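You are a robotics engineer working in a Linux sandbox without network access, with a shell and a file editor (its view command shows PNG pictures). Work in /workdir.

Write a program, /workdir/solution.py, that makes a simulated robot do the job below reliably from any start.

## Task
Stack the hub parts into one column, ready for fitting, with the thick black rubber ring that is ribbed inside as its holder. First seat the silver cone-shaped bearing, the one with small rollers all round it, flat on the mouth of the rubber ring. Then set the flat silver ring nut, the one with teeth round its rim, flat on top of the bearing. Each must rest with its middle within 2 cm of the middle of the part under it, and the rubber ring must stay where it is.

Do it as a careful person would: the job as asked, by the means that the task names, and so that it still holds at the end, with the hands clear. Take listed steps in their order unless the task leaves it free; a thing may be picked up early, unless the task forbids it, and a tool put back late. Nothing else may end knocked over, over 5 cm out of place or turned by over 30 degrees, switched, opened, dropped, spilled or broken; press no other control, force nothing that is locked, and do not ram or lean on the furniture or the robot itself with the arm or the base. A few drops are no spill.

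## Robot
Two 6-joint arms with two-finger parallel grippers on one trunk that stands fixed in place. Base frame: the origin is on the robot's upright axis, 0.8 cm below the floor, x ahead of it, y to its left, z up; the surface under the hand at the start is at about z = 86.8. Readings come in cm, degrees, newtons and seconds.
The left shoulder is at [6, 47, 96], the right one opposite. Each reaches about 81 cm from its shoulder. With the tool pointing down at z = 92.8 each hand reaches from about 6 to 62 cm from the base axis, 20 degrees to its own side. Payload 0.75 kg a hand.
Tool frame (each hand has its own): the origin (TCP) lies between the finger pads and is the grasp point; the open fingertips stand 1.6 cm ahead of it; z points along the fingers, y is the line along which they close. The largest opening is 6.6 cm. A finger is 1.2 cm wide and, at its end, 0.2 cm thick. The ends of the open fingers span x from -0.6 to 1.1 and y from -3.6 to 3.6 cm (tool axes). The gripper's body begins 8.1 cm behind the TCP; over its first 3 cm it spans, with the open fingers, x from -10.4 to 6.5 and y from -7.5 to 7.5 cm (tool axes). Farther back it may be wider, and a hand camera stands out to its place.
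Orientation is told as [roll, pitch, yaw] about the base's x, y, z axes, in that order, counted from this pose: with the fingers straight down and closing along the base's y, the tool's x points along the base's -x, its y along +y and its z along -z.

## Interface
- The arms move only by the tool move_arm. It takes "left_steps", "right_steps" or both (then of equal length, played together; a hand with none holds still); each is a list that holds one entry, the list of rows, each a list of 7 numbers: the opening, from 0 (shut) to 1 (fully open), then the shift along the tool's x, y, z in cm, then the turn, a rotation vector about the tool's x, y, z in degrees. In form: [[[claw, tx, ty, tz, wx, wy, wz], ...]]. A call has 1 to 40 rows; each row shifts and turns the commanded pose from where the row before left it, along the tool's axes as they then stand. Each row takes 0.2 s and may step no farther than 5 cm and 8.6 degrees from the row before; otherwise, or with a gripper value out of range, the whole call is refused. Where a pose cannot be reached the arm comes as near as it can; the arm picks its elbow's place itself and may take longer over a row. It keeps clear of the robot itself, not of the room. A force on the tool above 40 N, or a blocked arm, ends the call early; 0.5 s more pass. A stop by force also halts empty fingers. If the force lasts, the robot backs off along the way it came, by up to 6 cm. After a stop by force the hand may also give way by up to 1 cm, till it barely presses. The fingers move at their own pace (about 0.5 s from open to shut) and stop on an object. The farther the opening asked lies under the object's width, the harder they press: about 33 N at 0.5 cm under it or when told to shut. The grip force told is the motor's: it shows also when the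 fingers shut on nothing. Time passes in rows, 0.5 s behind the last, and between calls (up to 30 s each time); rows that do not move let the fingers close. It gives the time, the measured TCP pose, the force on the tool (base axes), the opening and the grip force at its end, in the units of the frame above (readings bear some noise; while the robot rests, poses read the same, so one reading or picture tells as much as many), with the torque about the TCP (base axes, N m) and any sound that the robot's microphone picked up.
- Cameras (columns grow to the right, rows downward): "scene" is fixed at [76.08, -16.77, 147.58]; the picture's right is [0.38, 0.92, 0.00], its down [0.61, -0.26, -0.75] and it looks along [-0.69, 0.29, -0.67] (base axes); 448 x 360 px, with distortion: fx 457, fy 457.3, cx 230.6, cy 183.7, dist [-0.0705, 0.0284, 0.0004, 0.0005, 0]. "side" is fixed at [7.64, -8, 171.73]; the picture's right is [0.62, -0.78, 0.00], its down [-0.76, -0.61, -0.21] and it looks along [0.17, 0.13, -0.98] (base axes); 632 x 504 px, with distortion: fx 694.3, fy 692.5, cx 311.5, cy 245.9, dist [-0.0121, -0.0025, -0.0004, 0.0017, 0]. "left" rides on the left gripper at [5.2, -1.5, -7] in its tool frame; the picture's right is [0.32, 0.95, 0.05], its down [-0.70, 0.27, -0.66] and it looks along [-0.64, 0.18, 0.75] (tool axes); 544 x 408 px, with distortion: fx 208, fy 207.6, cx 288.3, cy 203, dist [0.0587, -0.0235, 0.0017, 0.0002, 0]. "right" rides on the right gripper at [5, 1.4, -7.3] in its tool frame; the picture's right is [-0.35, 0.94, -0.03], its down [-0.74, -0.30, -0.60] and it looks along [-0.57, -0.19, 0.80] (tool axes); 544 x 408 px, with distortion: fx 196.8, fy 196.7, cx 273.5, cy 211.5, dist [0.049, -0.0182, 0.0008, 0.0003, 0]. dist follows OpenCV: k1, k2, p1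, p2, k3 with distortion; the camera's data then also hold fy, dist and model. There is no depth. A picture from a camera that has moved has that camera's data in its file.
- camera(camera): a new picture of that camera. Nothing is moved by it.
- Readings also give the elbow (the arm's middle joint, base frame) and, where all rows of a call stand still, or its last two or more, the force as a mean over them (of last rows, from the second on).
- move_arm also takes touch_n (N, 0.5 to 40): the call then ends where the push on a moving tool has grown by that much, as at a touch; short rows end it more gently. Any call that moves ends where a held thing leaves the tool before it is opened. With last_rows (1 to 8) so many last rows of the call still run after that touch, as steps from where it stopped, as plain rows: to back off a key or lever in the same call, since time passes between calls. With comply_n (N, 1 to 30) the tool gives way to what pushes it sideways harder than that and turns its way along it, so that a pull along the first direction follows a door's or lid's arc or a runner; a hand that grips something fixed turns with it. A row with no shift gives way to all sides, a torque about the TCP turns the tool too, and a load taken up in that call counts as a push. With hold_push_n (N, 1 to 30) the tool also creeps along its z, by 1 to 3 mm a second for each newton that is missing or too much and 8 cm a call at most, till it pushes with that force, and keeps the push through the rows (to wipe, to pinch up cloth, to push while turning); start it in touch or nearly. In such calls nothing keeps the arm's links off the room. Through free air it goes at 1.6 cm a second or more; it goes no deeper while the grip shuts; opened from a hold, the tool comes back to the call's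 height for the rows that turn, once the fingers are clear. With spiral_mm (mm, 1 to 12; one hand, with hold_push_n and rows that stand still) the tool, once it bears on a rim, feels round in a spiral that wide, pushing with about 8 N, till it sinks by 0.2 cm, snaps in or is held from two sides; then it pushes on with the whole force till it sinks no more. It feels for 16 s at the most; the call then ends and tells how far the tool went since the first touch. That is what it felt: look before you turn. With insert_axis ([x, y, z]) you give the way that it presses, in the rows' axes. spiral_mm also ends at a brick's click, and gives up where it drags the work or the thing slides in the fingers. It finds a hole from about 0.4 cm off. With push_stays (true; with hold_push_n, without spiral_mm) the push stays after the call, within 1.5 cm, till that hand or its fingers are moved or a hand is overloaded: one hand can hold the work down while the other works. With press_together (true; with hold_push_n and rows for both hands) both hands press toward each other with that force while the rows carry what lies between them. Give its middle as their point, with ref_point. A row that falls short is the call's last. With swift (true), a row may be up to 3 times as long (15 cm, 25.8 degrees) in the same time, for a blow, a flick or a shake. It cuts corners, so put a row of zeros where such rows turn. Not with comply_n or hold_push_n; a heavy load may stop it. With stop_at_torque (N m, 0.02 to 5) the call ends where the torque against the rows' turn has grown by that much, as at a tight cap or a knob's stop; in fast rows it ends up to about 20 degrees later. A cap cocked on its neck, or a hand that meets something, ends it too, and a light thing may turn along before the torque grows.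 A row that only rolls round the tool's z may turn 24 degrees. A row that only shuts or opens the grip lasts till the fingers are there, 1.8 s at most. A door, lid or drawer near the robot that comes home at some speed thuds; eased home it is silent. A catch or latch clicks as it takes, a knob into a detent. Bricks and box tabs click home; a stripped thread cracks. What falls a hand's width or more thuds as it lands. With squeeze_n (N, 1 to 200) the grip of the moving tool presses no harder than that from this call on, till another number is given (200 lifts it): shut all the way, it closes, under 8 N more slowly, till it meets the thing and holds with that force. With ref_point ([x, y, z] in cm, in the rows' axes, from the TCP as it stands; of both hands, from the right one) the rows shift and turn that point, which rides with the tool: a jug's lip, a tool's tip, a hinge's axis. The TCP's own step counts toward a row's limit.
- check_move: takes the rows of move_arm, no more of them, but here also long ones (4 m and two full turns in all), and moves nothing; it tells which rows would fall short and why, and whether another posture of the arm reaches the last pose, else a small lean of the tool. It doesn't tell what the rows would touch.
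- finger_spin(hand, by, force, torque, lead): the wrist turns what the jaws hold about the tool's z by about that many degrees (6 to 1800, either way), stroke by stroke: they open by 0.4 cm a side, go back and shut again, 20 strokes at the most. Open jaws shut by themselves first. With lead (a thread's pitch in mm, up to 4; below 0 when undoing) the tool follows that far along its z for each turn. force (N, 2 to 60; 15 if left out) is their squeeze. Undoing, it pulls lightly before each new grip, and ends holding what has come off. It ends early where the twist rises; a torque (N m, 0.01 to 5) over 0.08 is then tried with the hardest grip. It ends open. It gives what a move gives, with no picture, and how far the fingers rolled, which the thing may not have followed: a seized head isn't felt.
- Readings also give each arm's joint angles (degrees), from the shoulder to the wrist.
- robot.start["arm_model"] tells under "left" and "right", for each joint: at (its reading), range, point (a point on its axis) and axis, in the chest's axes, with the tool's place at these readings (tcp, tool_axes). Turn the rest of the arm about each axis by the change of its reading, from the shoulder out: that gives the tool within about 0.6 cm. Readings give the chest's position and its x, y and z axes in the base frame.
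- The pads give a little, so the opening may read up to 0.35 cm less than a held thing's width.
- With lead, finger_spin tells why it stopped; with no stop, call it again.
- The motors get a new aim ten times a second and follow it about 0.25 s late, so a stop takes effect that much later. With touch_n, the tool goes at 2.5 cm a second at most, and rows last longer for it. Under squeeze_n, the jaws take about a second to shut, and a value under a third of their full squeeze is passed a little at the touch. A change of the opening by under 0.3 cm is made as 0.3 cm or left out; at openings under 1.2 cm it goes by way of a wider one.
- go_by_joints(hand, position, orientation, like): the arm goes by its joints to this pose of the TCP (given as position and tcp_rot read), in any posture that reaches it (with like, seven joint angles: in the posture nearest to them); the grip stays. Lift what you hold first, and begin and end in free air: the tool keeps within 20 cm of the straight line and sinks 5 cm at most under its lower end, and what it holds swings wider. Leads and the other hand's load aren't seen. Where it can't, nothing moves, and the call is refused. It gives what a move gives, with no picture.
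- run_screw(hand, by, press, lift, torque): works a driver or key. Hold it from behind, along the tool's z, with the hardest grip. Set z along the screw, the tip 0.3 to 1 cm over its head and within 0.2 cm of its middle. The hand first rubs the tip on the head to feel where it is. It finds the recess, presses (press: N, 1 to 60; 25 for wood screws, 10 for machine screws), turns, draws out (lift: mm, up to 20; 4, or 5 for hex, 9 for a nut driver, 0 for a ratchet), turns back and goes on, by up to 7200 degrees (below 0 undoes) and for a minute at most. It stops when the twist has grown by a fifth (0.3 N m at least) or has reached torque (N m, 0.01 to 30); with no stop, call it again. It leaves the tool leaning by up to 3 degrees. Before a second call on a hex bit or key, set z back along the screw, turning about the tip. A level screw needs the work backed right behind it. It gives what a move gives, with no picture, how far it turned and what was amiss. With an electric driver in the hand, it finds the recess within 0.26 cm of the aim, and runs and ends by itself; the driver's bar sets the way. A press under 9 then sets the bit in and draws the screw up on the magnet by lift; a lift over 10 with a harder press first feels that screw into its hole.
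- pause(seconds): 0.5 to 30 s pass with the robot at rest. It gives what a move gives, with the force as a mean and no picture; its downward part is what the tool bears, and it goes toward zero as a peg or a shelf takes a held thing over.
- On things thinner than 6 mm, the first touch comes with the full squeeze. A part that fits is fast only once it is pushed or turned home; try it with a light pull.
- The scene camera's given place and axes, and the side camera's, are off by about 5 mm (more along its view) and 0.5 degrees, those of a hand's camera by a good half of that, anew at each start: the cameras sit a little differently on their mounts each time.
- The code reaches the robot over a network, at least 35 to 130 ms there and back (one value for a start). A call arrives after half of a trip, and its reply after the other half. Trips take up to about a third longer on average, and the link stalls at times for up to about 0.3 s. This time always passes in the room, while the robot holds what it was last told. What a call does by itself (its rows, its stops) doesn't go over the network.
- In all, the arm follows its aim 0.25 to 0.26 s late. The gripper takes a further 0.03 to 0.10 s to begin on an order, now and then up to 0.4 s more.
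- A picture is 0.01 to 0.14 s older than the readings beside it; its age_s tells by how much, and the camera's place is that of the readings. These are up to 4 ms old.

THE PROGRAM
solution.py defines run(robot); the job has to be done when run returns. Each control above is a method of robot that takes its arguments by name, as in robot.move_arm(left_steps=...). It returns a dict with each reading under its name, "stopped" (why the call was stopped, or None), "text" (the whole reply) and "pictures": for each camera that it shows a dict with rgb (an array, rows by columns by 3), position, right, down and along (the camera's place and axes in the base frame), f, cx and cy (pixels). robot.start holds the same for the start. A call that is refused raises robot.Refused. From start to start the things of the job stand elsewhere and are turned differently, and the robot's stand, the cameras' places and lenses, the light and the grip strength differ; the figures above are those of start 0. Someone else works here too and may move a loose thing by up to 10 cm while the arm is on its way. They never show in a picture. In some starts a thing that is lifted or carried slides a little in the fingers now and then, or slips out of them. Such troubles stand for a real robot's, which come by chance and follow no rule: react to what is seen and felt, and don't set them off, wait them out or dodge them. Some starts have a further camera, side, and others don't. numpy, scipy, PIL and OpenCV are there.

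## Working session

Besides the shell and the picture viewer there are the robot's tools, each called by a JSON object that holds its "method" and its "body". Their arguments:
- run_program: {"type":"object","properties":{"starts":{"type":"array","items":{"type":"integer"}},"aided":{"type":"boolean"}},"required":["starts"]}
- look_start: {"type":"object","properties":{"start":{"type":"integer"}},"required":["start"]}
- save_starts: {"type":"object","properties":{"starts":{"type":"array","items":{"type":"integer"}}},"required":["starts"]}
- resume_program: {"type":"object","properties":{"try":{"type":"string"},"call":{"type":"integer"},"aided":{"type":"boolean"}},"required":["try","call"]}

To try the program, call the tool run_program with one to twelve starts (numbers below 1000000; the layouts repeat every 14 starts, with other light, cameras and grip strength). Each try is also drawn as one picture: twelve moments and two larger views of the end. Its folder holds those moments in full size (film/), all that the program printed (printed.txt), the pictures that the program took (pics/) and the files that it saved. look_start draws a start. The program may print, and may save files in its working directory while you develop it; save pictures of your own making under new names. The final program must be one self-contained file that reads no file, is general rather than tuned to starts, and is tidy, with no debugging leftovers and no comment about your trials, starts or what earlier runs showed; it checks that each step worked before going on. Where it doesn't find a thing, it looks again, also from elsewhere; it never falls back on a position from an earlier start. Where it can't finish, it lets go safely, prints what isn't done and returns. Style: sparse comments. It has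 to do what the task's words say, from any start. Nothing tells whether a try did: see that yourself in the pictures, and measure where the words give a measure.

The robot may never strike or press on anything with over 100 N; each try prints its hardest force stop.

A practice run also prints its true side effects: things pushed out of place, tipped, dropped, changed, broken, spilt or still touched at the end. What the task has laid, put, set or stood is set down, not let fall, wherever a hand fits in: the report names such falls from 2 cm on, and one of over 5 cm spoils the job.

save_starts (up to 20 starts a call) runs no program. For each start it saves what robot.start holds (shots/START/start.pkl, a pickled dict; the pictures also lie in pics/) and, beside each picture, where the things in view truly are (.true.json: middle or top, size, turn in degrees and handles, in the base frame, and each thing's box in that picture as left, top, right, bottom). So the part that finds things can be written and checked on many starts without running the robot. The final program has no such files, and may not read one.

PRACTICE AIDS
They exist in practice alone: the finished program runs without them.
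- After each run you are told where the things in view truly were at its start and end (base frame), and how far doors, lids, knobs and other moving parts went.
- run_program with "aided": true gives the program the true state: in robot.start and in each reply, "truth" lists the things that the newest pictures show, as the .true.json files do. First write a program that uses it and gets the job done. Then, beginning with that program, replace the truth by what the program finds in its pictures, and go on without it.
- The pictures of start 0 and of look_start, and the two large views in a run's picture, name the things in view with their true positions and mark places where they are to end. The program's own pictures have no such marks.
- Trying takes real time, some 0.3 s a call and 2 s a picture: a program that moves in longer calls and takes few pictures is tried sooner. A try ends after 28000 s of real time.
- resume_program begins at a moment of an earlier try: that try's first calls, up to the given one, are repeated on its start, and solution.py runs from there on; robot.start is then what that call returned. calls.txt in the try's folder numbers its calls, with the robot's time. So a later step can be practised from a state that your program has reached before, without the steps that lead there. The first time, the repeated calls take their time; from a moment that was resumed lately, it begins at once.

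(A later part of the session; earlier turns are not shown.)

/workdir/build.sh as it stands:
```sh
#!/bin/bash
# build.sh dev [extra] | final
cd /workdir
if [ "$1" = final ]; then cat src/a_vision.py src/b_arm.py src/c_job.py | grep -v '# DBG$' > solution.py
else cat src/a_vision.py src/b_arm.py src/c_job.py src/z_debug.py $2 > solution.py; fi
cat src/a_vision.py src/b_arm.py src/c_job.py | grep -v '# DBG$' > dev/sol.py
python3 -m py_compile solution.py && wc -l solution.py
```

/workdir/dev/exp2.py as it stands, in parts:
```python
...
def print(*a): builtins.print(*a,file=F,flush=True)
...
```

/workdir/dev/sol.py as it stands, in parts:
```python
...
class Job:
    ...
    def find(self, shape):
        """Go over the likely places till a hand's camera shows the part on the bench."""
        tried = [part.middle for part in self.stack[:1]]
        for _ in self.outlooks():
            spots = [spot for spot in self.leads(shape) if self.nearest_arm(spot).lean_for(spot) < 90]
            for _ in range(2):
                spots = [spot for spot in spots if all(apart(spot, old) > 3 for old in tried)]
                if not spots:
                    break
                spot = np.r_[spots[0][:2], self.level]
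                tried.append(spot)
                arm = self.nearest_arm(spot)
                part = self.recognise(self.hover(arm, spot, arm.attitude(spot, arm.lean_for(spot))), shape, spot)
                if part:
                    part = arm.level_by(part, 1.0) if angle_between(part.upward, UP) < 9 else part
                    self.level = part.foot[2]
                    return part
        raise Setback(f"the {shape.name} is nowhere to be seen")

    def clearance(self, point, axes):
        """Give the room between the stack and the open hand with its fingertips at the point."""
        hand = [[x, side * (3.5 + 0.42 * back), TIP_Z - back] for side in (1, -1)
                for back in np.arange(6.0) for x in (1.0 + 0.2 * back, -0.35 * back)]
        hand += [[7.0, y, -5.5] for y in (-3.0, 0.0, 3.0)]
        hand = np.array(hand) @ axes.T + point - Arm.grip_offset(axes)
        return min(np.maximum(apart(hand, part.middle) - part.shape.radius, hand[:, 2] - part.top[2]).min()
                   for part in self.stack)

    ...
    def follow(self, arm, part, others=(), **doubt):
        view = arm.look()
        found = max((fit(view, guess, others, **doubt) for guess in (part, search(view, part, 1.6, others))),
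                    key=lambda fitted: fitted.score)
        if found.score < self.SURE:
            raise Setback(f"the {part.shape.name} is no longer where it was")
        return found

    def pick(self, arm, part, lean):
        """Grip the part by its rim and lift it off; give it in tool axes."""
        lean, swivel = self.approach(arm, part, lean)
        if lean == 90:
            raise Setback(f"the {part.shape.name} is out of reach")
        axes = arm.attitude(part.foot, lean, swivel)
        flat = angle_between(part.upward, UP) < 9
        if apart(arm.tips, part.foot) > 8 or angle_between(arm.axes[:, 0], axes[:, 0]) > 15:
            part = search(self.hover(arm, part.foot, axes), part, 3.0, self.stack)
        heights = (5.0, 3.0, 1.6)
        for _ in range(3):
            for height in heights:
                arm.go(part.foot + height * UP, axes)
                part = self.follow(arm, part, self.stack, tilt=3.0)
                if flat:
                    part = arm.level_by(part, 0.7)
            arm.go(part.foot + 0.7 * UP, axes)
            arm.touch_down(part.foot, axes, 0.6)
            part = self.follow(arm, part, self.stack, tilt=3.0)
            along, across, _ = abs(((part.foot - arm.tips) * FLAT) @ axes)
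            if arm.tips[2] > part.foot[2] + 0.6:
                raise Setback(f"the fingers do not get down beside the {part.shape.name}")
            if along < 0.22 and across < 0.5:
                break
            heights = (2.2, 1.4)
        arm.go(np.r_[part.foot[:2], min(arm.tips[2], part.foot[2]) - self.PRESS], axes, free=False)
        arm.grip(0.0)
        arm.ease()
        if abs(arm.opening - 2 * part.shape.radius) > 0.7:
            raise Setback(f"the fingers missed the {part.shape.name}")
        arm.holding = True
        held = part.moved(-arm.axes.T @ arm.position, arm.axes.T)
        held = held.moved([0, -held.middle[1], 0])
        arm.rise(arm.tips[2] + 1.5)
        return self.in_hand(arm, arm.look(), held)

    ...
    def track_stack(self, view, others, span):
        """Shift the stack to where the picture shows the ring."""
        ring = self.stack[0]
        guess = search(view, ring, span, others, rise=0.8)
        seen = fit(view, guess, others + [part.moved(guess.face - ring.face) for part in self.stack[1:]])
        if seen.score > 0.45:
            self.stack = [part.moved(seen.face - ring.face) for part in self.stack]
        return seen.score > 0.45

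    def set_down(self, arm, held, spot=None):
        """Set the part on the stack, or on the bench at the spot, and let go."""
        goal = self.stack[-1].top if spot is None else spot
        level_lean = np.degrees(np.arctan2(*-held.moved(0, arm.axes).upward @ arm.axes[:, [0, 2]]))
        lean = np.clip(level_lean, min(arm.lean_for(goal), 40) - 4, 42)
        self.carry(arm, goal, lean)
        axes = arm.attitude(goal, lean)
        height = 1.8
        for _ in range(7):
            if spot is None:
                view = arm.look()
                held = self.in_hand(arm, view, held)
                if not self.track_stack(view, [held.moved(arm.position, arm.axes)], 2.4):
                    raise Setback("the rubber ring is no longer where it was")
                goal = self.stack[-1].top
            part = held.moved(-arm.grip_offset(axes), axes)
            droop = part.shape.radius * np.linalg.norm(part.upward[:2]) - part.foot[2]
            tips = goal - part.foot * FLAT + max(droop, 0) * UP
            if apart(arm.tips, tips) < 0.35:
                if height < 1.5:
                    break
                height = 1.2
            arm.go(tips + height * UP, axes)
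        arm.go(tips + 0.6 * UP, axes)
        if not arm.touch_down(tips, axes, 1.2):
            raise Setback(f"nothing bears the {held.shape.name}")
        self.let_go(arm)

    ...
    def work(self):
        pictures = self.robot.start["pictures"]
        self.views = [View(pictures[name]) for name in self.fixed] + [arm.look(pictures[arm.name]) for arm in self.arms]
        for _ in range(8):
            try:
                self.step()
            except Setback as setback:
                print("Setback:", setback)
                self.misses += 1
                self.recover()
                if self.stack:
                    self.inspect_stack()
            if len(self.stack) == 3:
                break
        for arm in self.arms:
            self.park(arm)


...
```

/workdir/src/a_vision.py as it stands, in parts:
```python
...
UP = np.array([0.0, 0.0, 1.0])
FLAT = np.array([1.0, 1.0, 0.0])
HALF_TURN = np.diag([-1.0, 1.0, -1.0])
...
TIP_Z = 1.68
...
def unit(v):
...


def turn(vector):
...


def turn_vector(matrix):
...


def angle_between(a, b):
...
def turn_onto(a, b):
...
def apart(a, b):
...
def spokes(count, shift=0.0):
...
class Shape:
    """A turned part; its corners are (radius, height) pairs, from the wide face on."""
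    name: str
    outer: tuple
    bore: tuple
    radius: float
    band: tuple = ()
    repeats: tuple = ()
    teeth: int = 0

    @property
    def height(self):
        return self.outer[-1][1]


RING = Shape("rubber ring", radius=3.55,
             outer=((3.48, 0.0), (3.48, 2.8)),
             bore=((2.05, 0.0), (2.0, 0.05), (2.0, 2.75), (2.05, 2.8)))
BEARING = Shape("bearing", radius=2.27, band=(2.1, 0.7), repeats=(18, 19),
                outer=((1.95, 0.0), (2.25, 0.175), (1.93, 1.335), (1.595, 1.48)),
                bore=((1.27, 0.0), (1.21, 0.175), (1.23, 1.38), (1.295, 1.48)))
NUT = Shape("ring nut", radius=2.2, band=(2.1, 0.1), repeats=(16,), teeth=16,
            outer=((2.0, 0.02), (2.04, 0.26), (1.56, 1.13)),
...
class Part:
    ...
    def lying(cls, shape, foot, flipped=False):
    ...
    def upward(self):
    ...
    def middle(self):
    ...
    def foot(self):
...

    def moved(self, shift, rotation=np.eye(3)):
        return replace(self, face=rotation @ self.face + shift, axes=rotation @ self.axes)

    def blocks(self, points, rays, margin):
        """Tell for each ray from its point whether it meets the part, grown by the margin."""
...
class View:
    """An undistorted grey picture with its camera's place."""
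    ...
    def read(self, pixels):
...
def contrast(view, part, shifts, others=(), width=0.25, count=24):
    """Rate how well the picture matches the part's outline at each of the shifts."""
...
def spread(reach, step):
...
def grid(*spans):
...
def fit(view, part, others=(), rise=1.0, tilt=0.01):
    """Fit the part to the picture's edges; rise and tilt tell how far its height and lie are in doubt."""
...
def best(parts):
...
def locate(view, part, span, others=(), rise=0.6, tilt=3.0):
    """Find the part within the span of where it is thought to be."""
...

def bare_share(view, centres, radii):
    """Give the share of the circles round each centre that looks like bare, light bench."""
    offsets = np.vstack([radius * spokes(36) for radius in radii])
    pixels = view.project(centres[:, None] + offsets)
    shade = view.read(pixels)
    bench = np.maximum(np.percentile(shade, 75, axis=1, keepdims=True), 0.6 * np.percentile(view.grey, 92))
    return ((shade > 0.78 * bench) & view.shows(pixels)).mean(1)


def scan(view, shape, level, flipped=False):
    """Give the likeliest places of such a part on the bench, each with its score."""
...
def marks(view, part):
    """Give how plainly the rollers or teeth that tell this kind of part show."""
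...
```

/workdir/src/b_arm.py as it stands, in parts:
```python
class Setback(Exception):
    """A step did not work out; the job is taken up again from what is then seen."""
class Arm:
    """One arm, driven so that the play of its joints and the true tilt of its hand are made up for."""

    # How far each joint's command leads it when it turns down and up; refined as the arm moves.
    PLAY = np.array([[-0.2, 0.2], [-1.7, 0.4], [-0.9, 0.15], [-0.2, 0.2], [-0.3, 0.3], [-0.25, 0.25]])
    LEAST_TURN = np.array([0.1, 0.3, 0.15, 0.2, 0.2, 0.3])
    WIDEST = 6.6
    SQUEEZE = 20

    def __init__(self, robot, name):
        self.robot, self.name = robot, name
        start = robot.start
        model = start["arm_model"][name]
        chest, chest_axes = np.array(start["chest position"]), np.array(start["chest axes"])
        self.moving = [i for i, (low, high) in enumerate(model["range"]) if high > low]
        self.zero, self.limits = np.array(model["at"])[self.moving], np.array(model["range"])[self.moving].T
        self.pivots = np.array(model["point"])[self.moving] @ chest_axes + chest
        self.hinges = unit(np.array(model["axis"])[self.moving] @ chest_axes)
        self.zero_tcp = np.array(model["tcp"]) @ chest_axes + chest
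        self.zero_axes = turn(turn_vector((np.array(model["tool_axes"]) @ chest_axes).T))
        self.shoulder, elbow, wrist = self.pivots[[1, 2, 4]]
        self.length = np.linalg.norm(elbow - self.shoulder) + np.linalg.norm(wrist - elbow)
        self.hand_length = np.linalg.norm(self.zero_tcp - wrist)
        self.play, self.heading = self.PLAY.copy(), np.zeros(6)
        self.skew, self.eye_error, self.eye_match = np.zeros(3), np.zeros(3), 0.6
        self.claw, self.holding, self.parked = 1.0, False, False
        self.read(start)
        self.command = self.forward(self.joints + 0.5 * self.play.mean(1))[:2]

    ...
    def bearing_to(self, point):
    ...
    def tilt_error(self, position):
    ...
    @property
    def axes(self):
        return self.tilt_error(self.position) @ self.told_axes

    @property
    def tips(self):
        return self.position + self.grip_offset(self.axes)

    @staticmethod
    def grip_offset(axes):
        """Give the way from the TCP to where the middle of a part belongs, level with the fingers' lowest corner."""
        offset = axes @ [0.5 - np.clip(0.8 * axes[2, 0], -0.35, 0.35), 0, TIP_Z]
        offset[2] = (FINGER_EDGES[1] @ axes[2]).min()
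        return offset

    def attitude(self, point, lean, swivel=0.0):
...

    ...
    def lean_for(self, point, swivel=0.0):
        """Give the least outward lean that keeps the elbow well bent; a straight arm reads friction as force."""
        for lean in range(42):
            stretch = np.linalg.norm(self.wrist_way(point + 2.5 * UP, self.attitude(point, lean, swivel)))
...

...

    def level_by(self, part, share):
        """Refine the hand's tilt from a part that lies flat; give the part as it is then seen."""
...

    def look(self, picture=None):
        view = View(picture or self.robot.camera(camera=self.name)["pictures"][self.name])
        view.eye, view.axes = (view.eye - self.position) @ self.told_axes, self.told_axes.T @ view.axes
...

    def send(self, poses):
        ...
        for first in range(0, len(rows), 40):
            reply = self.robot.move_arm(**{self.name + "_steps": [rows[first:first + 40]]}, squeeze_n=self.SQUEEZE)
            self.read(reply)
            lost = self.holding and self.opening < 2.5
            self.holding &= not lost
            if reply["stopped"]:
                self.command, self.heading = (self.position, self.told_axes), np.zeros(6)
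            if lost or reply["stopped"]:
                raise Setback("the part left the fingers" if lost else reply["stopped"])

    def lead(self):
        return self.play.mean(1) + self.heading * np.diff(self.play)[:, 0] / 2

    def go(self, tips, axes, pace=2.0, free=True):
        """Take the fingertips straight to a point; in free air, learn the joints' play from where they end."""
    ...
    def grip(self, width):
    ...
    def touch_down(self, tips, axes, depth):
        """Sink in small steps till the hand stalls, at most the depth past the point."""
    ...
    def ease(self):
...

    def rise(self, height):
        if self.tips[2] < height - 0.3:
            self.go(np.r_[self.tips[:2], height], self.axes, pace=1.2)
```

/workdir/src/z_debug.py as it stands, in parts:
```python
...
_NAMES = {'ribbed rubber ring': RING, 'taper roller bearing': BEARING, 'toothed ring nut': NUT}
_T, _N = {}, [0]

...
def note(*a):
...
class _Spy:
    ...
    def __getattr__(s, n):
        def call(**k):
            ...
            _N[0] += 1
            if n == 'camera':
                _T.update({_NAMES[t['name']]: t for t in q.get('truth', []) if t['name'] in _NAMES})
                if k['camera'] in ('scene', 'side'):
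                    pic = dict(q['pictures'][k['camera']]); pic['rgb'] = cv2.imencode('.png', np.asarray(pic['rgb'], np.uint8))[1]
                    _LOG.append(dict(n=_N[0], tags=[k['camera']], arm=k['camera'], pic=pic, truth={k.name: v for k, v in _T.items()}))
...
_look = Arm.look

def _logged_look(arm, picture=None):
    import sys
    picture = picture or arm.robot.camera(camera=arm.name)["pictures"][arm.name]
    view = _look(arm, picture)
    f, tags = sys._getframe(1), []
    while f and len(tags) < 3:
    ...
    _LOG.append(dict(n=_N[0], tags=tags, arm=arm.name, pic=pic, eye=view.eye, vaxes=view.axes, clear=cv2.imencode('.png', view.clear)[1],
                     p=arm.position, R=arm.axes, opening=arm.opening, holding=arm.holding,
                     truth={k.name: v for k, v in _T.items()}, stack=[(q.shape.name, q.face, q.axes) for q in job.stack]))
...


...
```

```bash
cd /workdir && python3 - <<'EOF'
s=open('src/a_vision.py').read()
s=s.replace('''    def moved(self, shift, rotation=np.eye(3)):
        return replace(self, face=rotation @ self.face + shift, axes=rotation @ self.axes)
''','''    @property
    def tilt(self):
        return angle_between(self.upward, UP)

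    def moved(self, shift, rotation=np.eye(3)):
        return replace(self, face=rotation @ self.face + shift, axes=rotation @ self.axes)

    def at_level(self, level, eye):
        """Give the part moved along the line of sight till its foot is at that level."""
        sight = self.top - eye
        return self.moved(sight * (level - self.foot[2]) / sight[2])
''')
s=s.replace('''def bare_share(''','''def locate_leaning(view, shape, centre, radius, slope, others):
    """Find a part that leans at that slope toward the centre, anywhere on the circle round it; None if there is none."""
    shifts = grid(spread(0.4, 0.2), spread(0.4, 0.2), [0.0]).reshape(-1, 3)
    guesses = []
    for way in spokes(36):
        for side in (np.eye(3), HALF_TURN):
            axes = turn(slope * np.cross(UP, way)) @ side
            guess = Part(shape, centre + radius * way - axes[:, 2] * shape.height / 2, axes)
            ratings = contrast(view, guess, shifts, others)
            guesses.append(replace(guess.moved(shifts[np.argmax(ratings)]), score=ratings.max()))
    guesses.sort(key=lambda guess: -guess.score)
    part = best(fit(view, guess, others, 0.3, 10.0) for guess in guesses[:8])
    plain = part.score + contrast(view, part, np.zeros((1, 3)), others)[0] > 1.2
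    return part if plain and abs(part.tilt - slope) < 16 else None


def bare_share(''')
open('src/a_vision.py','w').write(s)

s=open('src/b_arm.py').read()
s=s.replace("self.claw, self.holding, self.parked = 1.0, False, False","self.claw, self.parked = 1.0, False\n        self.held, self.held_width = None, 0.0")
s=s.replace('''    @staticmethod
    def grip_offset''','''    @property
    def load(self):
        return self.held.moved(self.position, self.axes)

    @load.setter
    def load(self, part):
        self.held = part.moved(-self.position @ self.axes, self.axes.T)

    @staticmethod
    def grip_offset''')
s=s.replace('''            reply = self.robot.move_arm(**{self.name + "_steps": [rows[first:first + 40]]}, squeeze_n=self.SQUEEZE)
            self.read(reply)
            lost = self.holding and self.opening < 2.5
            self.holding &= not lost
            if reply["stopped"]:
                self.command, self.heading = (self.position, self.told_axes), np.zeros(6)
            if lost or reply["stopped"]:
                raise Setback("the part left the fingers" if lost else reply["stopped"])
''','''            try:
                reply = self.robot.move_arm(**{self.name + "_steps": [rows[first:first + 40]]}, squeeze_n=self.SQUEEZE)
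                self.read(reply)
                trouble = reply["stopped"]
            except self.robot.Refused as refusal:
                trouble = f"a move was refused: {refusal}"
            if trouble:
                self.command, self.heading = (self.position, self.told_axes), np.zeros(6)
            if self.held and self.opening < self.held_width - 1.5:
                trouble, self.held = f"the {self.held.shape.name} left the fingers", None
            if trouble:
                raise Setback(trouble)
''')
s=s.replace('''    def rise(self, height):
        if self.tips[2] < height - 0.3:
            self.go(np.r_[self.tips[:2], height], self.axes, pace=1.2)
''','''    def rise(self, height):
        if self.tips[2] < height - 0.3:
            self.go(np.r_[self.tips[:2], height], self.axes, pace=1.2)

    def level_lean(self, goal):
        """Give the lean that brings the held part to the goal as flat as the arm's reach allows."""
        flat = np.degrees(np.arctan2(*-self.load.upward @ self.axes[:, [0, 2]]))
        return np.clip(flat, min(self.lean_for(goal), self.MOST_LEAN) - 4, self.MOST_LEAN)

    def aim(self, goal, axes):
        """Give where the fingertips are once the held part touches down with its foot over the goal."""
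        part = self.held.moved(-self.grip_offset(axes), axes)
        droop = part.shape.radius * np.linalg.norm(part.upward[:2]) - part.foot[2]
        return goal - part.foot * FLAT + max(droop, 0) * UP

    def let_go(self):
        self.held = None
        self.ease()
        self.grip(min(self.opening + 1.6, self.WIDEST))
        self.rise(self.tips[2] + 2.5)
        self.grip(self.WIDEST)
''')
s=s.replace("    SQUEEZE = 20\n","    SQUEEZE = 20\n    MOST_LEAN = 41\n").replace("for lean in range(42):","for lean in range(self.MOST_LEAN + 1):")
open('src/b_arm.py','w').write(s)
s=open('src/z_debug.py').read()
s=s.replace("holding=arm.holding","holding=bool(arm.held), held=arm.held and (arm.held.shape.name, arm.load.face, arm.load.axes)")
open('src/z_debug.py','w').write(s)
EOF
cat > src/c_job.py <<'EOF'
class Job:
    """Holds what is known so far: the bench's level, the newest pictures and the stack as it was last seen."""

    ROUGH_LEVEL = 86.3
    EASY_LEAN = 16
    SURE = 0.58
    PRESS = 0.3
    MOST_ROUNDS = 14

    def __init__(self, robot):
        pictures = robot.start["pictures"]
        self.robot = robot
        self.arms = [Arm(robot, "left"), Arm(robot, "right")]
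        self.cameras = [name for name in pictures if name not in ("left", "right")]
        self.views = [View(pictures[name]) for name in self.cameras]
        self.level = self.ROUGH_LEVEL
        self.stack = []
        self.setbacks = 0

    def nearest_arm(self, point):
        return min(self.arms, key=lambda arm: (arm.lean_for(point), arm.parked, apart(point, arm.shoulder)))

    def park(self, arm):
        if not arm.parked:
            point = np.array([arm.shoulder[0] + 27, 0.78 * arm.shoulder[1], self.level + 19])
            arm.rise(self.level + 9)
            arm.go(point, arm.attitude(point, 0), pace=3.5)
            arm.parked = True

    def travel(self, arm, point, axes):
        for other in self.arms:
            if other is not arm:
                self.park(other)
        arm.rise(min(point[2], self.level + 9))
        arm.go(point, axes, pace=3.5)

    def hover(self, arm, point, axes=None, height=8.0):
        if axes is None:
            axes = arm.attitude(point, min(arm.lean_for(point), 35))
        self.travel(arm, point + height * (UP + 0.4 * axes[:, 0] * FLAT), axes)
        return arm.look()

    def photograph(self):
        self.views = [View(self.robot.camera(camera=name)["pictures"][name]) for name in self.cameras]
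        return self.views

    def outlooks(self):
        """Give ever new pictures: as things stand, with the hands aside, then from over the bench."""
        yield self.photograph() if self.stack or self.setbacks else self.views
        for arm in self.arms:
            self.park(arm)
        yield self.photograph()
        for ahead, aside in ((34, 12), (46, 24), (26, 26)):
            for arm in self.arms:
                point = np.array([ahead, aside * np.sign(arm.shoulder[1]), self.level + 14])
                self.travel(arm, point, arm.attitude(point, 10))
                yield [arm.look()]

    def leads(self, views, shape):
        """Give the places within reach where the pictures suggest such a part, best first."""
        sightings = []
        for view in views:
            for flipped in {False, shape is not RING}:
                for part in scan(view, shape, self.level, flipped):
                    ray = part.middle[None], (view.eye - part.middle)[None]
                    if part.score > self.SURE and not any(other.blocks(*ray, 0.0)[0] for other in self.stack):
                        sightings.append(part)

        def support(part):
            return part.score + sum(other.score ** 6 for other in sightings if apart(part.foot, other.foot) < 3.5)

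        sightings = sorted(sightings, key=support, reverse=True)
        note('leads', shape.name, *[(p.foot[:2].round(1).tolist(), round(float(p.score), 2)) for p in sightings])  # DBG
        return [part.foot for part in sightings if self.nearest_arm(part.foot).lean_for(part.foot) <= Arm.MOST_LEAN]

    def recognise(self, view, shape, spot):
        """Give the part that lies near the spot, if a close picture shows that it is of this kind."""
        if shape is RING:
            ring = locate(view, Part.lying(RING, spot), 3.6, rise=1.2)
            note('  rec', ring, contrast(view, ring, np.zeros((1, 3))))  # DBG
            return ring if ring.score > self.SURE and contrast(view, ring, np.zeros((1, 3)))[0] > 0.45 else None
        parts = [locate(view, Part.lying(kind, spot, flipped), 3.6, self.stack)
                 for kind in (BEARING, NUT) for flipped in (False, True)]
        for part in parts: note('  rec', part.flipped, part, round(marks(view, part), 3))  # DBG
        part = max(parts, key=lambda part: part.score + min(marks(view, part), 0.15))
        plain = part.score > self.SURE and part.score + marks(view, part) > 0.72
        return part if plain and part.shape is shape and abs(part.foot[2] - self.level) < 1.6 else None

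    def find(self, shape):
        """Go over the likely places till a hand's camera shows the part on the bench."""
        tried = []
        for views in self.outlooks():
            for spot in self.leads(views, shape):
                if all(apart(spot, old) > 3 for old in tried):
                    tried.append(spot)
                    arm = self.nearest_arm(spot)
                    part = self.recognise(self.hover(arm, spot), shape, spot)
                    if part:
                        return Part.lying(shape, arm.level_by(part).foot, part.flipped)
        raise Setback(f"the {shape.name} is nowhere to be seen")

    def clearance(self, point, axes):
        """Give the room between the stack and the open hand with its fingertips at the point."""
        hand = [[x, side * (3.5 + 0.42 * back), TIP_Z - back] for side in (1, -1)
                for back in np.arange(6.0) for x in (1.0 + 0.2 * back, -0.35 * back)]
        hand += [[7.0, y, -5.5] for y in (-3.0, 0.0, 3.0)]
        hand = np.array(hand) @ axes.T + point - Arm.grip_offset(axes)
        return min((np.maximum(apart(hand, part.middle) - part.shape.radius, hand[:, 2] - part.top[2]).min()
                    for part in self.stack), default=np.inf)

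    def approach(self, arm, part, lean):
        """Choose how the hand takes the part, with at least that lean; give the cost, the lean and the swivel."""
        liked = (0, 0, 0, 30, -30, 60, -60)[self.setbacks % 7]
        options = []
        for swivel in range(-90, 91, 10):
            needed = max(lean, arm.lean_for(part.foot, swivel))
            axes = arm.attitude(part.foot, needed, swivel)
            cramped = max(0.0, 1.0 - self.clearance(part.foot, axes))
            askew = max(0.0, abs(angle_between(axes[:, 1], part.upward) - 90) - 4)
            options.append((needed + 40 * cramped + 3 * askew + 0.2 * abs(swivel - liked), needed, swivel))
        return min(options)

    def follow(self, arm, part):
        found = locate(arm.look(), part, 1.6, self.stack)
        note('follow', found)  # DBG
        if found.score < self.SURE:
            raise Setback(f"the {part.shape.name} is no longer where it was")
        return arm.level_by(found)

    def pick(self, arm, part, lean):
        """Grip the part by its rim and lift it off."""
        _, lean, swivel = self.approach(arm, part, lean)
        note('PICK', arm.name, part, lean, swivel)  # DBG
        if lean > arm.MOST_LEAN:
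            raise Setback(f"the {part.shape.name} is out of reach")
        axes = arm.attitude(part.foot, lean, swivel)
        if apart(arm.tips, part.foot) > 8 or angle_between(arm.axes[:, 0], axes[:, 0]) > 15:
            part = locate(self.hover(arm, part.foot, axes), part, 3.0, self.stack)
        heights = (5.0, 3.0, 1.6)
        for _ in range(3):
            for height in heights:
                arm.go(part.foot + height * UP, axes)
                part = self.follow(arm, part)
            arm.go(part.foot + 0.7 * UP, axes)
            touched = arm.touch_down(part.foot, axes, 0.9)
            part = self.follow(arm, part)
            along, across, _ = abs(((part.foot - arm.tips) * FLAT) @ axes)
            note('touched', touched, ((part.foot - arm.tips) * FLAT) @ axes, round(arm.tips[2] - part.foot[2], 2), 'skew', arm.skew)  # DBG
            if arm.tips[2] > part.foot[2] + 0.6:
                raise Setback(f"the fingers do not get down beside the {part.shape.name}")
            if along < 0.22 and across < 0.5:
                break
            heights = (2.2, 1.4)
        arm.go(np.r_[part.foot[:2], min(arm.tips[2], part.foot[2]) - self.PRESS], axes, free=False)
        arm.grip(0.0)
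        note('gripped', round(arm.tips[2] - part.foot[2], 2), arm.push, arm.opening)  # DBG
        arm.ease()
        if abs(arm.opening - 2 * part.shape.radius) > 0.7:
            raise Setback(f"the fingers missed the {part.shape.name}")
        off_middle = (part.middle - arm.position) @ arm.axes[:, 1]
        arm.load, arm.held_width = part.moved(-off_middle * arm.axes[:, 1]), arm.opening
        arm.rise(arm.tips[2] + 1.5)

    def see_load(self, arm, view):
        """See how the part now sits between the fingers; tell whether it sits firmly."""
        seen = locate(view, arm.load, 1.0, self.stack, rise=0.0)
        note('in hand', seen, 'tool', (seen.foot - arm.position) @ arm.axes, np.degrees(seen.upward @ arm.axes)[:2], round(arm.opening - arm.held_width, 2))  # DBG
        if seen.score < 0.5:
            return False
        swing, arm.load = angle_between(seen.upward, arm.load.upward), seen
        return swing < 8 and arm.opening > arm.held_width - 0.15

    def see_ring(self, view, others=(), level=None):
        """Shift the stack to where the picture shows the ring."""
        ring = self.stack[0]
        seen = locate(view, ring, 2.6, [*others, *self.stack[1:]], rise=0.8, tilt=0.01)
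        note('ring', seen, level and round(level - seen.foot[2], 2))  # DBG
        if seen.score < 0.45:
            self.stack = []
            raise Setback("the rubber ring is no longer where it was")
        if level is not None:
            seen = fit(view, seen.at_level(level, view.eye), [*others, *self.stack[1:]], rise=0.01)
        self.stack = [part.moved(seen.face - ring.face) for part in self.stack]

    def carry(self, arm, goal, lean):
        """Carry the part to above the goal, no higher than what it passes calls for."""
        path = np.linspace(arm.tips, goal, 40)
        tops = [part.top[2] for part in self.stack if apart(path, part.middle).min() < 7.5]
        height = max([self.level + 2.0, *tops]) + 1.5
        arm.rise(height)
        arm.go(np.r_[goal[:2], height], arm.attitude(goal, lean))

    def stack_up(self, arm):
        """Set the held part on the stack; let go only once it rests there and is seen to be in the middle."""
        top, name = self.stack[-1].top, arm.held.shape.name
        lean = arm.level_lean(top)
        axes = arm.attitude(top, lean)
        note('SET', top, lean)  # DBG
        if apart(arm.tips, top) > 10:
            self.carry(arm, top + 8.5 * unit((arm.tips - top) * FLAT), lean)
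            if not self.see_load(arm, arm.look()) and self.setbacks < 4:
                raise Setback(f"the {name} has come loose in the fingers")
        self.carry(arm, top, lean)
        resting = False
        for _ in range(10):
            view = arm.look()
            self.see_load(arm, view)
            sunk = arm.tips[2] - arm.aim(self.stack[-1].top, axes)[2]
            self.see_ring(view, [arm.load], self.stack[0].foot[2] + sunk if resting else None)
            tips = arm.aim(self.stack[-1].top, axes)
            tips = tips + getattr(self, 'wrong', {}).get(arm.held.shape, 0)  # DBG
            miss = apart(arm.tips, tips)
            note('set at' if resting else 'over', arm.tips - tips, round(sunk, 2))  # DBG
            if resting and miss < 0.45:
                return arm.let_go()
            if resting:
                arm.rise(tips[2] + 1.0)
            if resting or miss > 0.5:
                arm.go(tips + 1.2 * UP, axes)
                resting = False
            else:
                arm.go(tips + 0.6 * UP, axes)
                resting = arm.touch_down(tips, axes, 1.2)
                if not resting:
                    raise Setback(f"nothing bears the {name}")
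        raise Setback(f"the {name} does not get to the middle of the stack")

    def put_aside(self, arm):
        """Set the held part on a bare place of the bench from which it is easy to take."""
        spots = grid(np.arange(24, 54, 2.0), np.arange(-32, 33, 2.0), [self.level]).reshape(-1, 3)
        bare = np.max([bare_share(view, spots, [1, 2, 3, 4, 5, 7]) for view in self.views], axis=0)
        stacker = self.nearest_arm(self.stack[-1].top) if self.stack else arm
        lean = arm.level_lean(arm.shoulder)

        def cost(spot):
            cramped = max(0.0, 3.0 - self.clearance(spot, arm.attitude(spot, lean)))
            cramped += sum(max(0.0, 11.0 - apart(spot, part.middle)) for part in self.stack)
            stretch = max(arm.lean_for(spot) - max(lean, 0), 0)
            return 30 * cramped + 10 * stretch + stacker.lean_for(spot) + 0.3 * apart(spot, arm.tips)

        spot = min(spots[bare > bare.max() - 0.01], key=cost)
        note('ASIDE', spot, bare.max(), lean)  # DBG
        lean = arm.level_lean(spot)
        axes = arm.attitude(spot, lean)
        self.carry(arm, spot, lean)
        arm.go(arm.aim(spot, axes) + 1.2 * UP, axes, pace=0.5)
        arm.touch_down(spot, axes, 2.0)
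        arm.let_go()

    def bring(self, part):
        """Take the part to the stack, or first to a place on the bench from where that goes better."""
        top = self.stack[-1].top
        leans = {arm: max(arm.lean_for(top) - 7, 0) for arm in self.arms}
        costs = {arm: self.approach(arm, part, leans[arm])[0] for arm in self.arms}
        arm = min(self.arms, key=lambda arm: costs[arm] + 2 * arm.parked)
        nearest = min(self.arms, key=lambda arm: self.approach(arm, part, 0)[0])
        direct = part.tilt < 10 and leans[arm] <= max(self.EASY_LEAN, min(leans.values())) and (
            arm is nearest or costs[arm] <= self.EASY_LEAN + 4)
        arm = arm if direct else nearest
        self.pick(arm, part, leans[arm] if direct else 0)
        if (self.see_load(arm, arm.look()) or self.setbacks >= 4) and direct:
            self.stack_up(arm)
            return arm
        self.put_aside(arm)

    def seated(self, view, shape, below):
        """Give the part of this kind that the picture shows flat on top of the given ones, with a score of 0 if none."""
        parts = []
        for flipped in (False, True):
            part = locate(view, Part.lying(shape, below[-1].top, flipped), below[-1].shape.radius - 0.5, below)
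            note('  seat', flipped, part, part.foot - below[-1].top, round(marks(view, part), 2))  # DBG
            flat = abs(part.foot[2] - below[-1].top[2]) < 0.58 and part.tilt < 10
            parts.append(replace(part.at_level(below[-1].top[2], view.eye), score=flat * (part.score - 0.1 * flipped)))
        return best(parts)

    def inspect_stack(self, arm):
        """Look at the ring from close by and note which parts sit on it."""
        wanted = len(self.stack) + 1
        for height in (5.0, 7.0):
            view = self.hover(arm, self.stack[0].top, height=height)
            self.see_ring(view)
            ring = self.stack[0]
            below = self.stack[:2] if len(self.stack) > 1 else [ring, Part.lying(BEARING, ring.top)]
            top = best([self.seated(view, BEARING, [ring]), self.seated(view, NUT, below)])
            seen = [ring] if top.score < 0.55 else [ring, top] if top.shape is BEARING else [*below, top]
            note('INSPECT', len(seen), top, top.foot - seen[-2].top if len(seen) > 1 else '')  # DBG
            if len(seen) >= wanted:
                break
        self.stack = [Part.lying(part.shape, part.foot, part.flipped) for part in seen]
        return view

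    def step(self):
        if not self.stack:
            self.stack = [self.find(RING)]
            self.level = self.stack[0].foot[2]
            if self.setbacks:
                self.inspect_stack(self.nearest_arm(self.stack[0].top))
                return
        count = len(self.stack)
        shape = (BEARING, NUT)[count - 1]
        arm = self.bring(self.find(shape))
        if arm:
            self.inspect_stack(arm)
            if len(self.stack) <= count:
                raise Setback(f"the {shape.name} does not sit on the stack")

    def free_hands(self):
        for arm in self.arms:
            if arm.held:
                self.photograph()
                self.put_aside(arm)
            if arm.opening < 0.4:
                arm.rise(arm.tips[2] + 3)
            if arm.claw < 1:
                arm.let_go()

    def recover(self):
        self.free_hands()
        if self.stack:
            self.inspect_stack(self.nearest_arm(self.stack[0].top))

    def work(self):
        troubled = False
        for _ in range(self.MOST_ROUNDS):
            try:
                if troubled:
                    self.recover()
                troubled = False
                if len(self.stack) < 3:
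                    self.step()
            except Setback as setback:
                print("Setback:", setback)
                note('SETBACK', setback)  # DBG
                self.setbacks += 1
                troubled = True
            if len(self.stack) == 3:
                break
        self.free_hands()
        for arm in self.arms:
            self.park(arm)
        self.photograph()  # DBG
        note('END', len(self.stack), *[np.subtract(_T[a]['centre'], _T[b]['centre']) for a, b in ((BEARING, RING), (NUT, BEARING)) if a in _T])  # DBG


def run(robot):
    Job(robot).work()
EOF
python3 - <<'EOF'
s=open('/workdir/src/b_arm.py').read()
old=s[s.index('    def level_by'):s.index('    def look')]
new='''    def level_by(self, part):
        """Refine the hand's tilt from a part that lies flat and shows its lie well; give the part as then seen."""
        if part.shape is RING or part.flipped or part.tilt > 9:
            return part
        before = self.tilt_error(self.position)
        mend = turn(0.8 * turn_vector(turn_onto(part.upward, UP)))
        self.skew = turn(-self.bearing_to(self.position) * UP) @ turn_vector(mend @ before)
        return part.moved(self.position - mend @ self.position, mend)

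'''
s=s.replace(old,new)
s=s.replace('''    def look(self, picture=None):
        view = View(picture or self.robot.camera(camera=self.name)["pictures"][self.name])''','''    def look(self):
        view = View(self.robot.camera(camera=self.name)["pictures"][self.name])''')
open('/workdir/src/b_arm.py','w').write(s)
s=open('/workdir/src/z_debug.py').read()
s=s.replace('''def _logged_look(arm, picture=None):
    import sys
    picture = picture or arm.robot.camera(camera=arm.name)["pictures"][arm.name]
    view = _look(arm, picture)
''','''def _logged_look(arm):
    import sys
    view = _look(arm)
    picture = _LAST[0]
''').replace("_T, _N = {}, [0]","_T, _N, _LAST = {}, [0], [None]").replace("            if n == 'camera':\n","            if n == 'camera':\n                _LAST[0] = q['pictures'][k['camera']]\n")
open('/workdir/src/z_debug.py','w').write(s)
EOF
cat > dev/s.sh <<'EOF'
#!/bin/bash
# short log
for d in "$@"; do echo "== $d"; grep -E "${P:-PICK|touched|gripped|in hand| ring <|SET|set at|over|!!|INSPECT|Error|ASIDE|END|SWEEP}" $d/out.txt | sed -E 's/<(rubber ring|ring nut|bearing) \[[^]]*\]/</; s/ skew.*//; s/ tilt \[ *-?0\. +-?0\.\]//' | cut -c1-${W:-130} | head -${N:-60}; done
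EOF
./build.sh dev
```

```text
1096 solution.py
```

{"method": "run_program", "body": {"starts": [1,4,7,13], "aided": true}}

```text
start 1: the program ran to its end; ended at 99 s after 100 calls; force stops 0; side effects: none; picture: runs/014_start1/film.png
truly, at the start (base frame, cm): taper roller bearing middle [50.0, 18.8, 87.2], turned -65.0 degrees; ribbed rubber ring middle [36.1, 4.2, 87.8], turned 60.0 degrees; toothed ring nut middle [53.8, -10.3, 87.0], turned 132.0 degrees; rusty stud hook middle [62.3, 11.6, 87.6], turned -108.0 degrees; push-fit air connector middle [65.3, -15.2, 87.8], turned 166.0 degrees; rusty mounting plate middle [65.4, -8.8, 87.1], turned -58.0 degrees; long guard bracket middle [65.4, 7.6, 87.3], turned -145.0 degrees; adjustable link rod middle [67.7, 3.9, 87.4], turned 130.0 degrees; stepped clamp middle [68.8, 20.0, 87.1], turned 10.0 degrees; parts scale tare button middle [59.0, 44.4, 88.4], slid to -0.0 (shut 0.0, open 0.2); grey mounting plate middle [73.4, -3.6, 87.3], turned 63.0 degrees; air tube middle [72.7, -22.8, 87.0]; bolt gauge block middle [59.3, -44.3, 88.9], turned -91.0 degrees
truly, at the end (base frame, cm): taper roller bearing middle [36.2, 4.2, 90.0], turned -87.0 degrees; ribbed rubber ring middle [36.1, 4.2, 87.8], turned 60.0 degrees; toothed ring nut middle [36.3, 4.3, 91.3], turned 157.0 degrees; parts scale tare button middle [59.0, 44.4, 88.4], slid to -0.0 (shut 0.0, open 0.2); bolt gauge block middle [59.3, -44.3, 88.9], turned -91.0 degrees; eight millimetre washer middle [56.7, -54.1, 86.9], turned 77.0 degrees; eight millimetre washer middle [59.1, -53.7, 86.9], turned -101.0 degrees; sorting tray middle [59.1, -57.8, 88.2], turned -89.0 degrees; six by twenty hex bolt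 middle [68.2, -41.3, 87.2], turned 102.0 degrees; parts scale middle [67.5, 50.1, 87.3], turned -89.0 degrees; rusty stud hook middle [62.3, 11.6, 87.6], turned -108.0 degrees; six by twenty hex bolt middle [70.9, -41.2, 87.2], turned -79.0 degrees; sorting tray middle [70.3, -44.5, 88.2], turned -93.0 degrees; push-fit air connector middle [65.3, -15.2, 87.8], turned 166.0 degrees; eight millimetre washer middle [61.8, -61.8, 86.9], turned -101.0 degrees; stepped clamp middle [68.8, 20.0, 87.1], turned 10.0 degrees
truly, parts that move: parts scale tare button slides from 0 (shut) to 2 (open) mm: -0 at the start, -0 to -0 on the way, -0 at the end

start 4: the program ran to its end; ended at 100 s after 97 calls; force stops 0; side effects: none; picture: runs/014_start4/film.png
truly, at the start (base frame, cm): taper roller bearing middle [47.6, 17.1, 86.3], turned 30.0 degrees; ribbed rubber ring middle [35.7, -1.1, 86.9], turned 40.0 degrees; toothed ring nut middle [45.5, -17.9, 86.1], turned -9.0 degrees; scouring pad middle [35.3, 73.5, 86.0]; grease brush middle [35.9, 88.5, 86.4], turned -6.0 degrees; grease tin middle [51.3, 74.4, 87.5], turned -90.0 degrees; spray bottle middle [57.4, 89.4, 99.0], turned -70.0 degrees; cleaner timer dial middle [66.8, 62.4, 91.8], turned to 0.0 degrees (shut 0.0, open 180.0); cleaner power switch middle [67.8, 73.9, 91.5], turned to -9.0 degrees (shut -9.0, open 9.0); cleaner start button middle [68.0, 68.8, 91.3], slid to -0.0 (shut 0.0, open 0.2); parts scale tare button middle [52.8, 40.1, 87.4], slid to -0.0 (shut 0.0, open 0.2); vice jaw middle [26.7, 109.5, 91.8], slid to 0.0 (shut 0.0, open 8.0); parts scale middle [61.2, 45.9, 86.4], turned -88.0 degrees; push-fit air connector middle [59.9, -19.5, 86.9], turned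 166.0 degrees; rusty mounting plate middle [59.9, -13.0, 86.1], turned -57.0 degrees; cleaner lid middle [77.1, 67.3, 103.1], turned to -0.0 degrees (shut 0.0, open 105.0)
truly, at the end (base frame, cm): taper roller bearing middle [35.8, -1.1, 89.0], turned 8.0 degrees; ribbed rubber ring middle [35.7, -1.1, 86.9], turned 40.0 degrees; toothed ring nut middle [35.9, -1.2, 90.3], turned 10.0 degrees; parts scale tare button middle [52.8, 40.1, 87.4], slid to -0.0 (shut 0.0, open 0.2); bolt gauge block middle [54.3, -48.6, 88.0], turned -90.0 degrees; parts scale middle [61.2, 45.9, 86.4], turned -88.0 degrees; six by twenty hex bolt middle [63.2, -45.6, 86.3], turned 102.0 degrees; push-fit air connector middle [59.9, -19.5, 86.9], turned 166.0 degrees; sorting tray middle [54.3, -62.1, 87.3], turned -88.0 degrees; six by twenty hex bolt middle [65.9, -45.4, 86.3], turned -78.0 degrees; sorting tray middle [65.3, -48.7, 87.3], turned -92.0 degrees; air tube middle [67.4, -27.0, 86.1]; six by twenty hex bolt middle [68.2, -45.5, 86.3], turned 93.0 degrees; stepped clamp middle [63.7, 19.2, 86.1], turned 59.0 degrees; rusty mounting plate middle [59.9, -13.0, 86.1], turned -57.0 degrees; scouring pad middle [35.3, 73.5, 86.0]
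truly, parts that move: cleaner timer dial turns from 0 (shut) to 180 (open) degrees: 0 at the start, 0 to 0 on the way, 0 at the end; cleaner power switch turns from -9 (shut) to 9 (open) degrees: -9 at the start, -9 to -9 on the way, -9 at the end; cleaner start button slides from 0 (shut) to 2 (open) mm: -0 at the start, -0 to -0 on the way, -0 at the end; parts scale tare button slides from 0 (shut) to 2 (open) mm: -0 at the start, -0 to -0 on the way, -0 at the end; vice jaw slides from 0 (shut) to 80 (open) mm: 0 at the start, 0 to 0 on the way, 0 at the end; cleaner lid turns from 0 (shut) to 105 (open) degrees: -0 at the start, -0 to -0 on the way, -0 at the end

start 7: the program ran to its end; ended at 619 s after 580 calls; force stops 0; side effects: none; picture: runs/014_start7/film.png
truly, at the start (base frame, cm): taper roller bearing middle [32.9, 8.0, 86.1], turned 55.0 degrees; ribbed rubber ring middle [42.0, 4.3, 86.8], turned 123.0 degrees; toothed ring nut middle [46.5, -26.4, 85.9], turned 103.0 degrees; push-fit air connector middle [62.6, -22.5, 86.7], turned 160.0 degrees; rusty mounting plate middle [63.4, -16.0, 86.0], turned -64.0 degrees; adjustable link rod middle [67.0, -3.7, 86.4], turned 124.0 degrees; long guard bracket middle [65.1, 0.2, 86.3], turned -151.0 degrees; rusty stud hook middle [66.7, 8.8, 86.5], turned -106.0 degrees
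truly, at the end (base frame, cm): taper roller bearing middle [42.1, 4.2, 88.9], turned 60.0 degrees; ribbed rubber ring middle [42.0, 4.3, 86.8], turned 123.0 degrees; toothed ring nut middle [44.1, -9.7, 85.9], turned 119.0 degrees; bolt gauge block middle [53.6, -50.7, 87.9], turned -97.0 degrees; parts scale tare button middle [62.0, 39.0, 87.3], slid to -0.0 (shut 0.0, open 0.2); push-fit air connector middle [62.6, -22.5, 86.7], turned 160.0 degrees; sorting tray middle [52.0, -64.1, 87.1], turned -95.0 degrees; sorting tray middle [64.6, -52.0, 87.1], turned -99.0 degrees; air tube middle [69.2, -30.7, 85.9]; rusty mounting plate middle [63.4, -16.0, 86.0], turned -64.0 degrees; eight millimetre washer middle [54.3, -68.4, 85.8], turned -107.0 degrees; parts scale middle [71.4, 43.0, 86.3], turned -100.0 degrees; scouring pad middle [49.1, 72.8, 85.9]
truly, parts that move: parts scale tare button slides from 0 (shut) to 2 (open) mm: -0 at the start, -0 to -0 on the way, -0 at the end

start 13: the program ran to its end; ended at 173 s after 174 calls; force stops 0; side effects: none; picture: runs/014_start13/film.png
truly, at the start (base frame, cm): taper roller bearing middle [45.0, 22.9, 86.9], turned 17.0 degrees; ribbed rubber ring middle [37.1, 12.5, 87.6], turned -64.0 degrees; toothed ring nut middle [34.2, -14.7, 86.8], turned 151.0 degrees; rusty stud hook middle [62.3, 16.1, 87.3], turned -118.0 degrees; stepped clamp middle [65.7, 25.3, 86.8], turned 21.0 degrees; long guard bracket middle [63.2, 10.2, 87.1], turned -137.0 degrees; push-fit air connector middle [66.2, -12.4, 87.5], turned 174.0 degrees; rusty mounting plate middle [65.4, -5.9, 86.8], turned -50.0 degrees; adjustable link rod middle [66.0, 6.9, 87.2], turned 138.0 degrees;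 channel bracket middle [69.4, 33.6, 88.0], turned 154.0 degrees; slide clip middle [72.0, 20.4, 86.7], turned -139.0 degrees; rod end middle [70.6, 12.0, 87.0], turned 138.0 degrees; parts scale middle [59.9, 51.9, 87.1], turned -82.0 degrees; amber reflector middle [75.8, 13.4, 86.6], turned -109.0 degrees; tall panel bracket middle [78.8, 32.5, 88.0], turned -140.0 degrees; tall panel bracket middle [80.2, 22.0, 88.0], turned 90.0 degrees
truly, at the end (base frame, cm): taper roller bearing middle [37.1, 12.5, 89.7], turned 4.0 degrees; ribbed rubber ring middle [37.1, 12.5, 87.6], turned -64.0 degrees; toothed ring nut middle [37.3, 12.5, 91.0], turned -26.0 degrees; bolt gauge block middle [64.3, -42.0, 88.7], turned -83.0 degrees; parts scale middle [59.9, 51.9, 87.1], turned -82.0 degrees; stepped clamp middle [65.7, 25.3, 86.8], turned 21.0 degrees; rusty stud hook middle [62.3, 16.1, 87.3], turned -118.0 degrees; channel bracket middle [69.4, 33.6, 88.0], turned 154.0 degrees; sorting tray middle [66.0, -55.4, 87.9], turned -81.0 degrees
truly, parts that move: parts scale tare button slides from 0 (shut) to 2 (open) mm: -0 at the start, -0 to -0 on the way, -0 at the end
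Setback: the ring nut left the fingers
```

```bash
cd /workdir && N=75 dev/s.sh runs/014_start7
```

```text
== runs/014_start7
7 PICK left < sc 0.00 d [-0.21 0.31 0.1 ] t0> 2 0
21 touched True [-0.01 0.11 0. ] -0.07
23 gripped -0.1 12.4 4.5
26 in hand < tilt [0. 0.2] sc 0.95 d [-0.15 0.3 0.05] t0> tool [0.6 0.03 1.61] [-1.82 0.12] -0.02
26 SET [41.78 4.52 88.15] 5.0
29 in hand < tilt [-1.6 2.4] sc 0.91 d [-0.17 0.25 -0.01] t3> tool [0.58 0.02 1.6 ] [-1.9 0.24] -0.02
32 in hand < tilt [-1.3 1.9] sc 0.87 d [-0.22 0.27 -0.04] t2> tool [0.58 0.02 1.62] [-2.26 0.25] -0.02
32 ring < sc 1.00 d [-0.16 0.25 -0.12] t0> None
32 over [-0.04 0.19 1.23] 1.17
40 in hand < tilt [-0.8 1.3] sc 0.84 d [-0.13 0.21 0.04] t2> tool [0.59 0. 1.64] [-4.02 0.26] -0.02
40 ring < sc 1.00 d [-0.14 0.21 -0.13] t0> 0.04
40 set at [0.12 -0.01 0.01] -0.07
47 ring < sc 1.00 d [-0.23 0.25 -0.12] t0> None
47 INSPECT 2 < tilt [-1.4 1.1] sc 0.79 d [-0.18 0.27 -0.08] t1> [0.17 -0.1 0. ]
53 PICK right < sc 0.00 d [-0.36 -0.05 0.16] t0> 0 0
67 touched True [0.04 0.04 0. ] -0.1
69 gripped -0.11 10.6 4.16
72 in hand < tilt [-0.3 -0. ] sc 0.88 d [-0.18 -0.11 -0.02] t1> tool [0.55 -0.02 1.6 ] [0.89 0.55] 0.0
72 ASIDE [36. -6. 85.35] 1.0 -0.8850792207419967
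94 PICK right < sc 0.00 d [-0.19 -0.29 0.12] t0> 0 0
109 touched True [0.09 0.01 0. ] -0.07
111 gripped -0.1 9.1 4.16
114 in hand < tilt [-0.5 -0.1] sc 0.96 d [-0.1 -0.25 0.02] t0> tool [0.63 -0.04 1.58] [0.03 0.91] 0.0
114 ASIDE [34. -16. 85.35] 1.0 -0.0314082795427623
135 PICK right < sc 0.00 d [-0.22 -0.23 0.17] t0> 0 0
150 touched True [0.07 -0.1 0. ] -0.06
152 gripped -0.1 10.4 4.16
155 in hand < tilt [-0.3 0.5] sc 0.95 d [-0.2 -0.14 0.11] t1> tool [0.61 -0.02 1.57] [-0. 0.76] 0.0
155 ASIDE [42. -10. 85.35] 1.0 0.004356489774195879
177 PICK right < sc 0.00 d [-0.23 -0.29 0.15] t0> 0 0
191 touched True [0.06 0.1 0. ] -0.1
193 gripped -0.13 9.0 4.16
196 in hand < tilt [0. 0.4] sc 0.93 d [-0.11 -0.12 -0.04] t1> tool [0.59 -0.01 1.64] [0.3 0.69] 0.0
196 ASIDE [42. -20. 85.35] 1.0 -0.29765672295408124
217 PICK right < sc 0.00 d [-0.38 -0.16 0.14] t0> 0 0
231 touched True [-0.03 -0.03 0. ] -0.09
233 gripped -0.14 14.2 4.16
236 in hand < tilt [0.2 -0.2] sc 0.89 d [-0.26 -0.18 0.11] t1> tool [0.6 -0.01 1.56] [0.21 0.24] 0.0
236 ASIDE [36. -8. 85.35] 1.0 -0.21206009080508695
259 PICK right < sc 0.00 d [-0.26 -0.23 0.17] t0> 0 0
274 touched True [-0.03 -0.03 0. ] -0.11
276 gripped -0.11 8.8 4.16
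279 in hand < tilt [-0.3 0.1] sc 0.96 d [-0.18 -0.21 0.07] t0> tool [0.49 -0.02 1.57] [0.14 0.67] 0.0
279 ASIDE [46. -10. 85.35] 1.0 -0.14483877175744456
300 PICK right < sc 0.00 d [-0.3 -0.17 0.17] t0> 4 0
314 touched True [0.02 0.03 -0. ] -0.07
316 gripped -0.1 8.9 4.16
319 in hand < tilt [-0.1 -0.1] sc 0.95 d [-0.12 -0.17 -0.01] t0> tool [0.57 -0.01 1.6 ] [-3.42 0.4 ] 0.0
319 ASIDE [34. -10. 85.35] 1.0 3.4209353499950903
340 PICK right < sc 0.00 d [-0.24 -0.28 0.15] t0> 0 0
353 touched True [-0.01 -0.1 0. ] -0.08
355 gripped -0.1 7.8 4.16
358 in hand < tilt [-0.8 -0.2] sc 0.97 d [-0.14 -0.13 0.02] t0> tool [0.52 -0.04 1.65] [0.68 0.98] 0.0
358 ASIDE [44. -10. 85.35] 1.0 -0.6757216331477589
379 PICK right < sc 0.00 d [-0.33 -0.23 0.19] t0> 0 0
394 touched True [0.05 -0.06 0. ] -0.11
396 gripped -0.13 13.3 4.16
399 in hand < tilt [-0.1 -0.1] sc 0.90 d [-0.18 -0.21 0.09] t0> tool [0.55 -0.03 1.56] [-0.5 0.24] 0.0
399 ASIDE [44. -20. 85.35] 1.0 0.495786549652517
420 PICK right < sc 0.00 d [-0.33 -0.2 0.16] t0> 0 0
434 touched True [-0.11 0.16 0. ] -0.09
436 gripped -0.1 8.6 4.16
439 in hand < tilt [-0.5 -0. ] sc 0.89 d [-0.16 -0.11 0. ] t0> tool [0.43 -0.02 1.59] [0.01 0.45] 0.0
439 ASIDE [36. -8. 85.35] 1.0 -0.007652430276262947
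459 PICK right < sc 0.00 d [-0.28 -0.26 0.17] t0> 0 0
474 touched True [0.06 0.04 0. ] -0.09
476 gripped -0.09 11.4 4.16
479 in hand < tilt [-0.2 0.4] sc 0.95 d [-0.17 -0.25 0.02] t1> tool [0.64 -0.01 1.6 ] [0.23 0.74] 0.0
479 ASIDE [46. -10. 85.35] 1.0 -0.2295890655125521
501 PICK right < sc 0.00 d [-0.31 -0.19 0.17] t0> 4 0
516 touched True [0.03 0.09 -0. ] -0.08
518 gripped -0.1 9.8 4.16
521 in hand < tilt [-0.4 -0.4] sc 0.94 d [-0.15 -0.21 0.02] t0> tool [0.56 -0.01 1.6 ] [-3.52 0.38] 0.0
521 ASIDE [34. -8. 85.35] 1.0 3.5264125612733155
540 PICK right < sc 0.00 d [-0.26 -0.28 0.17] t0> 0 0
```

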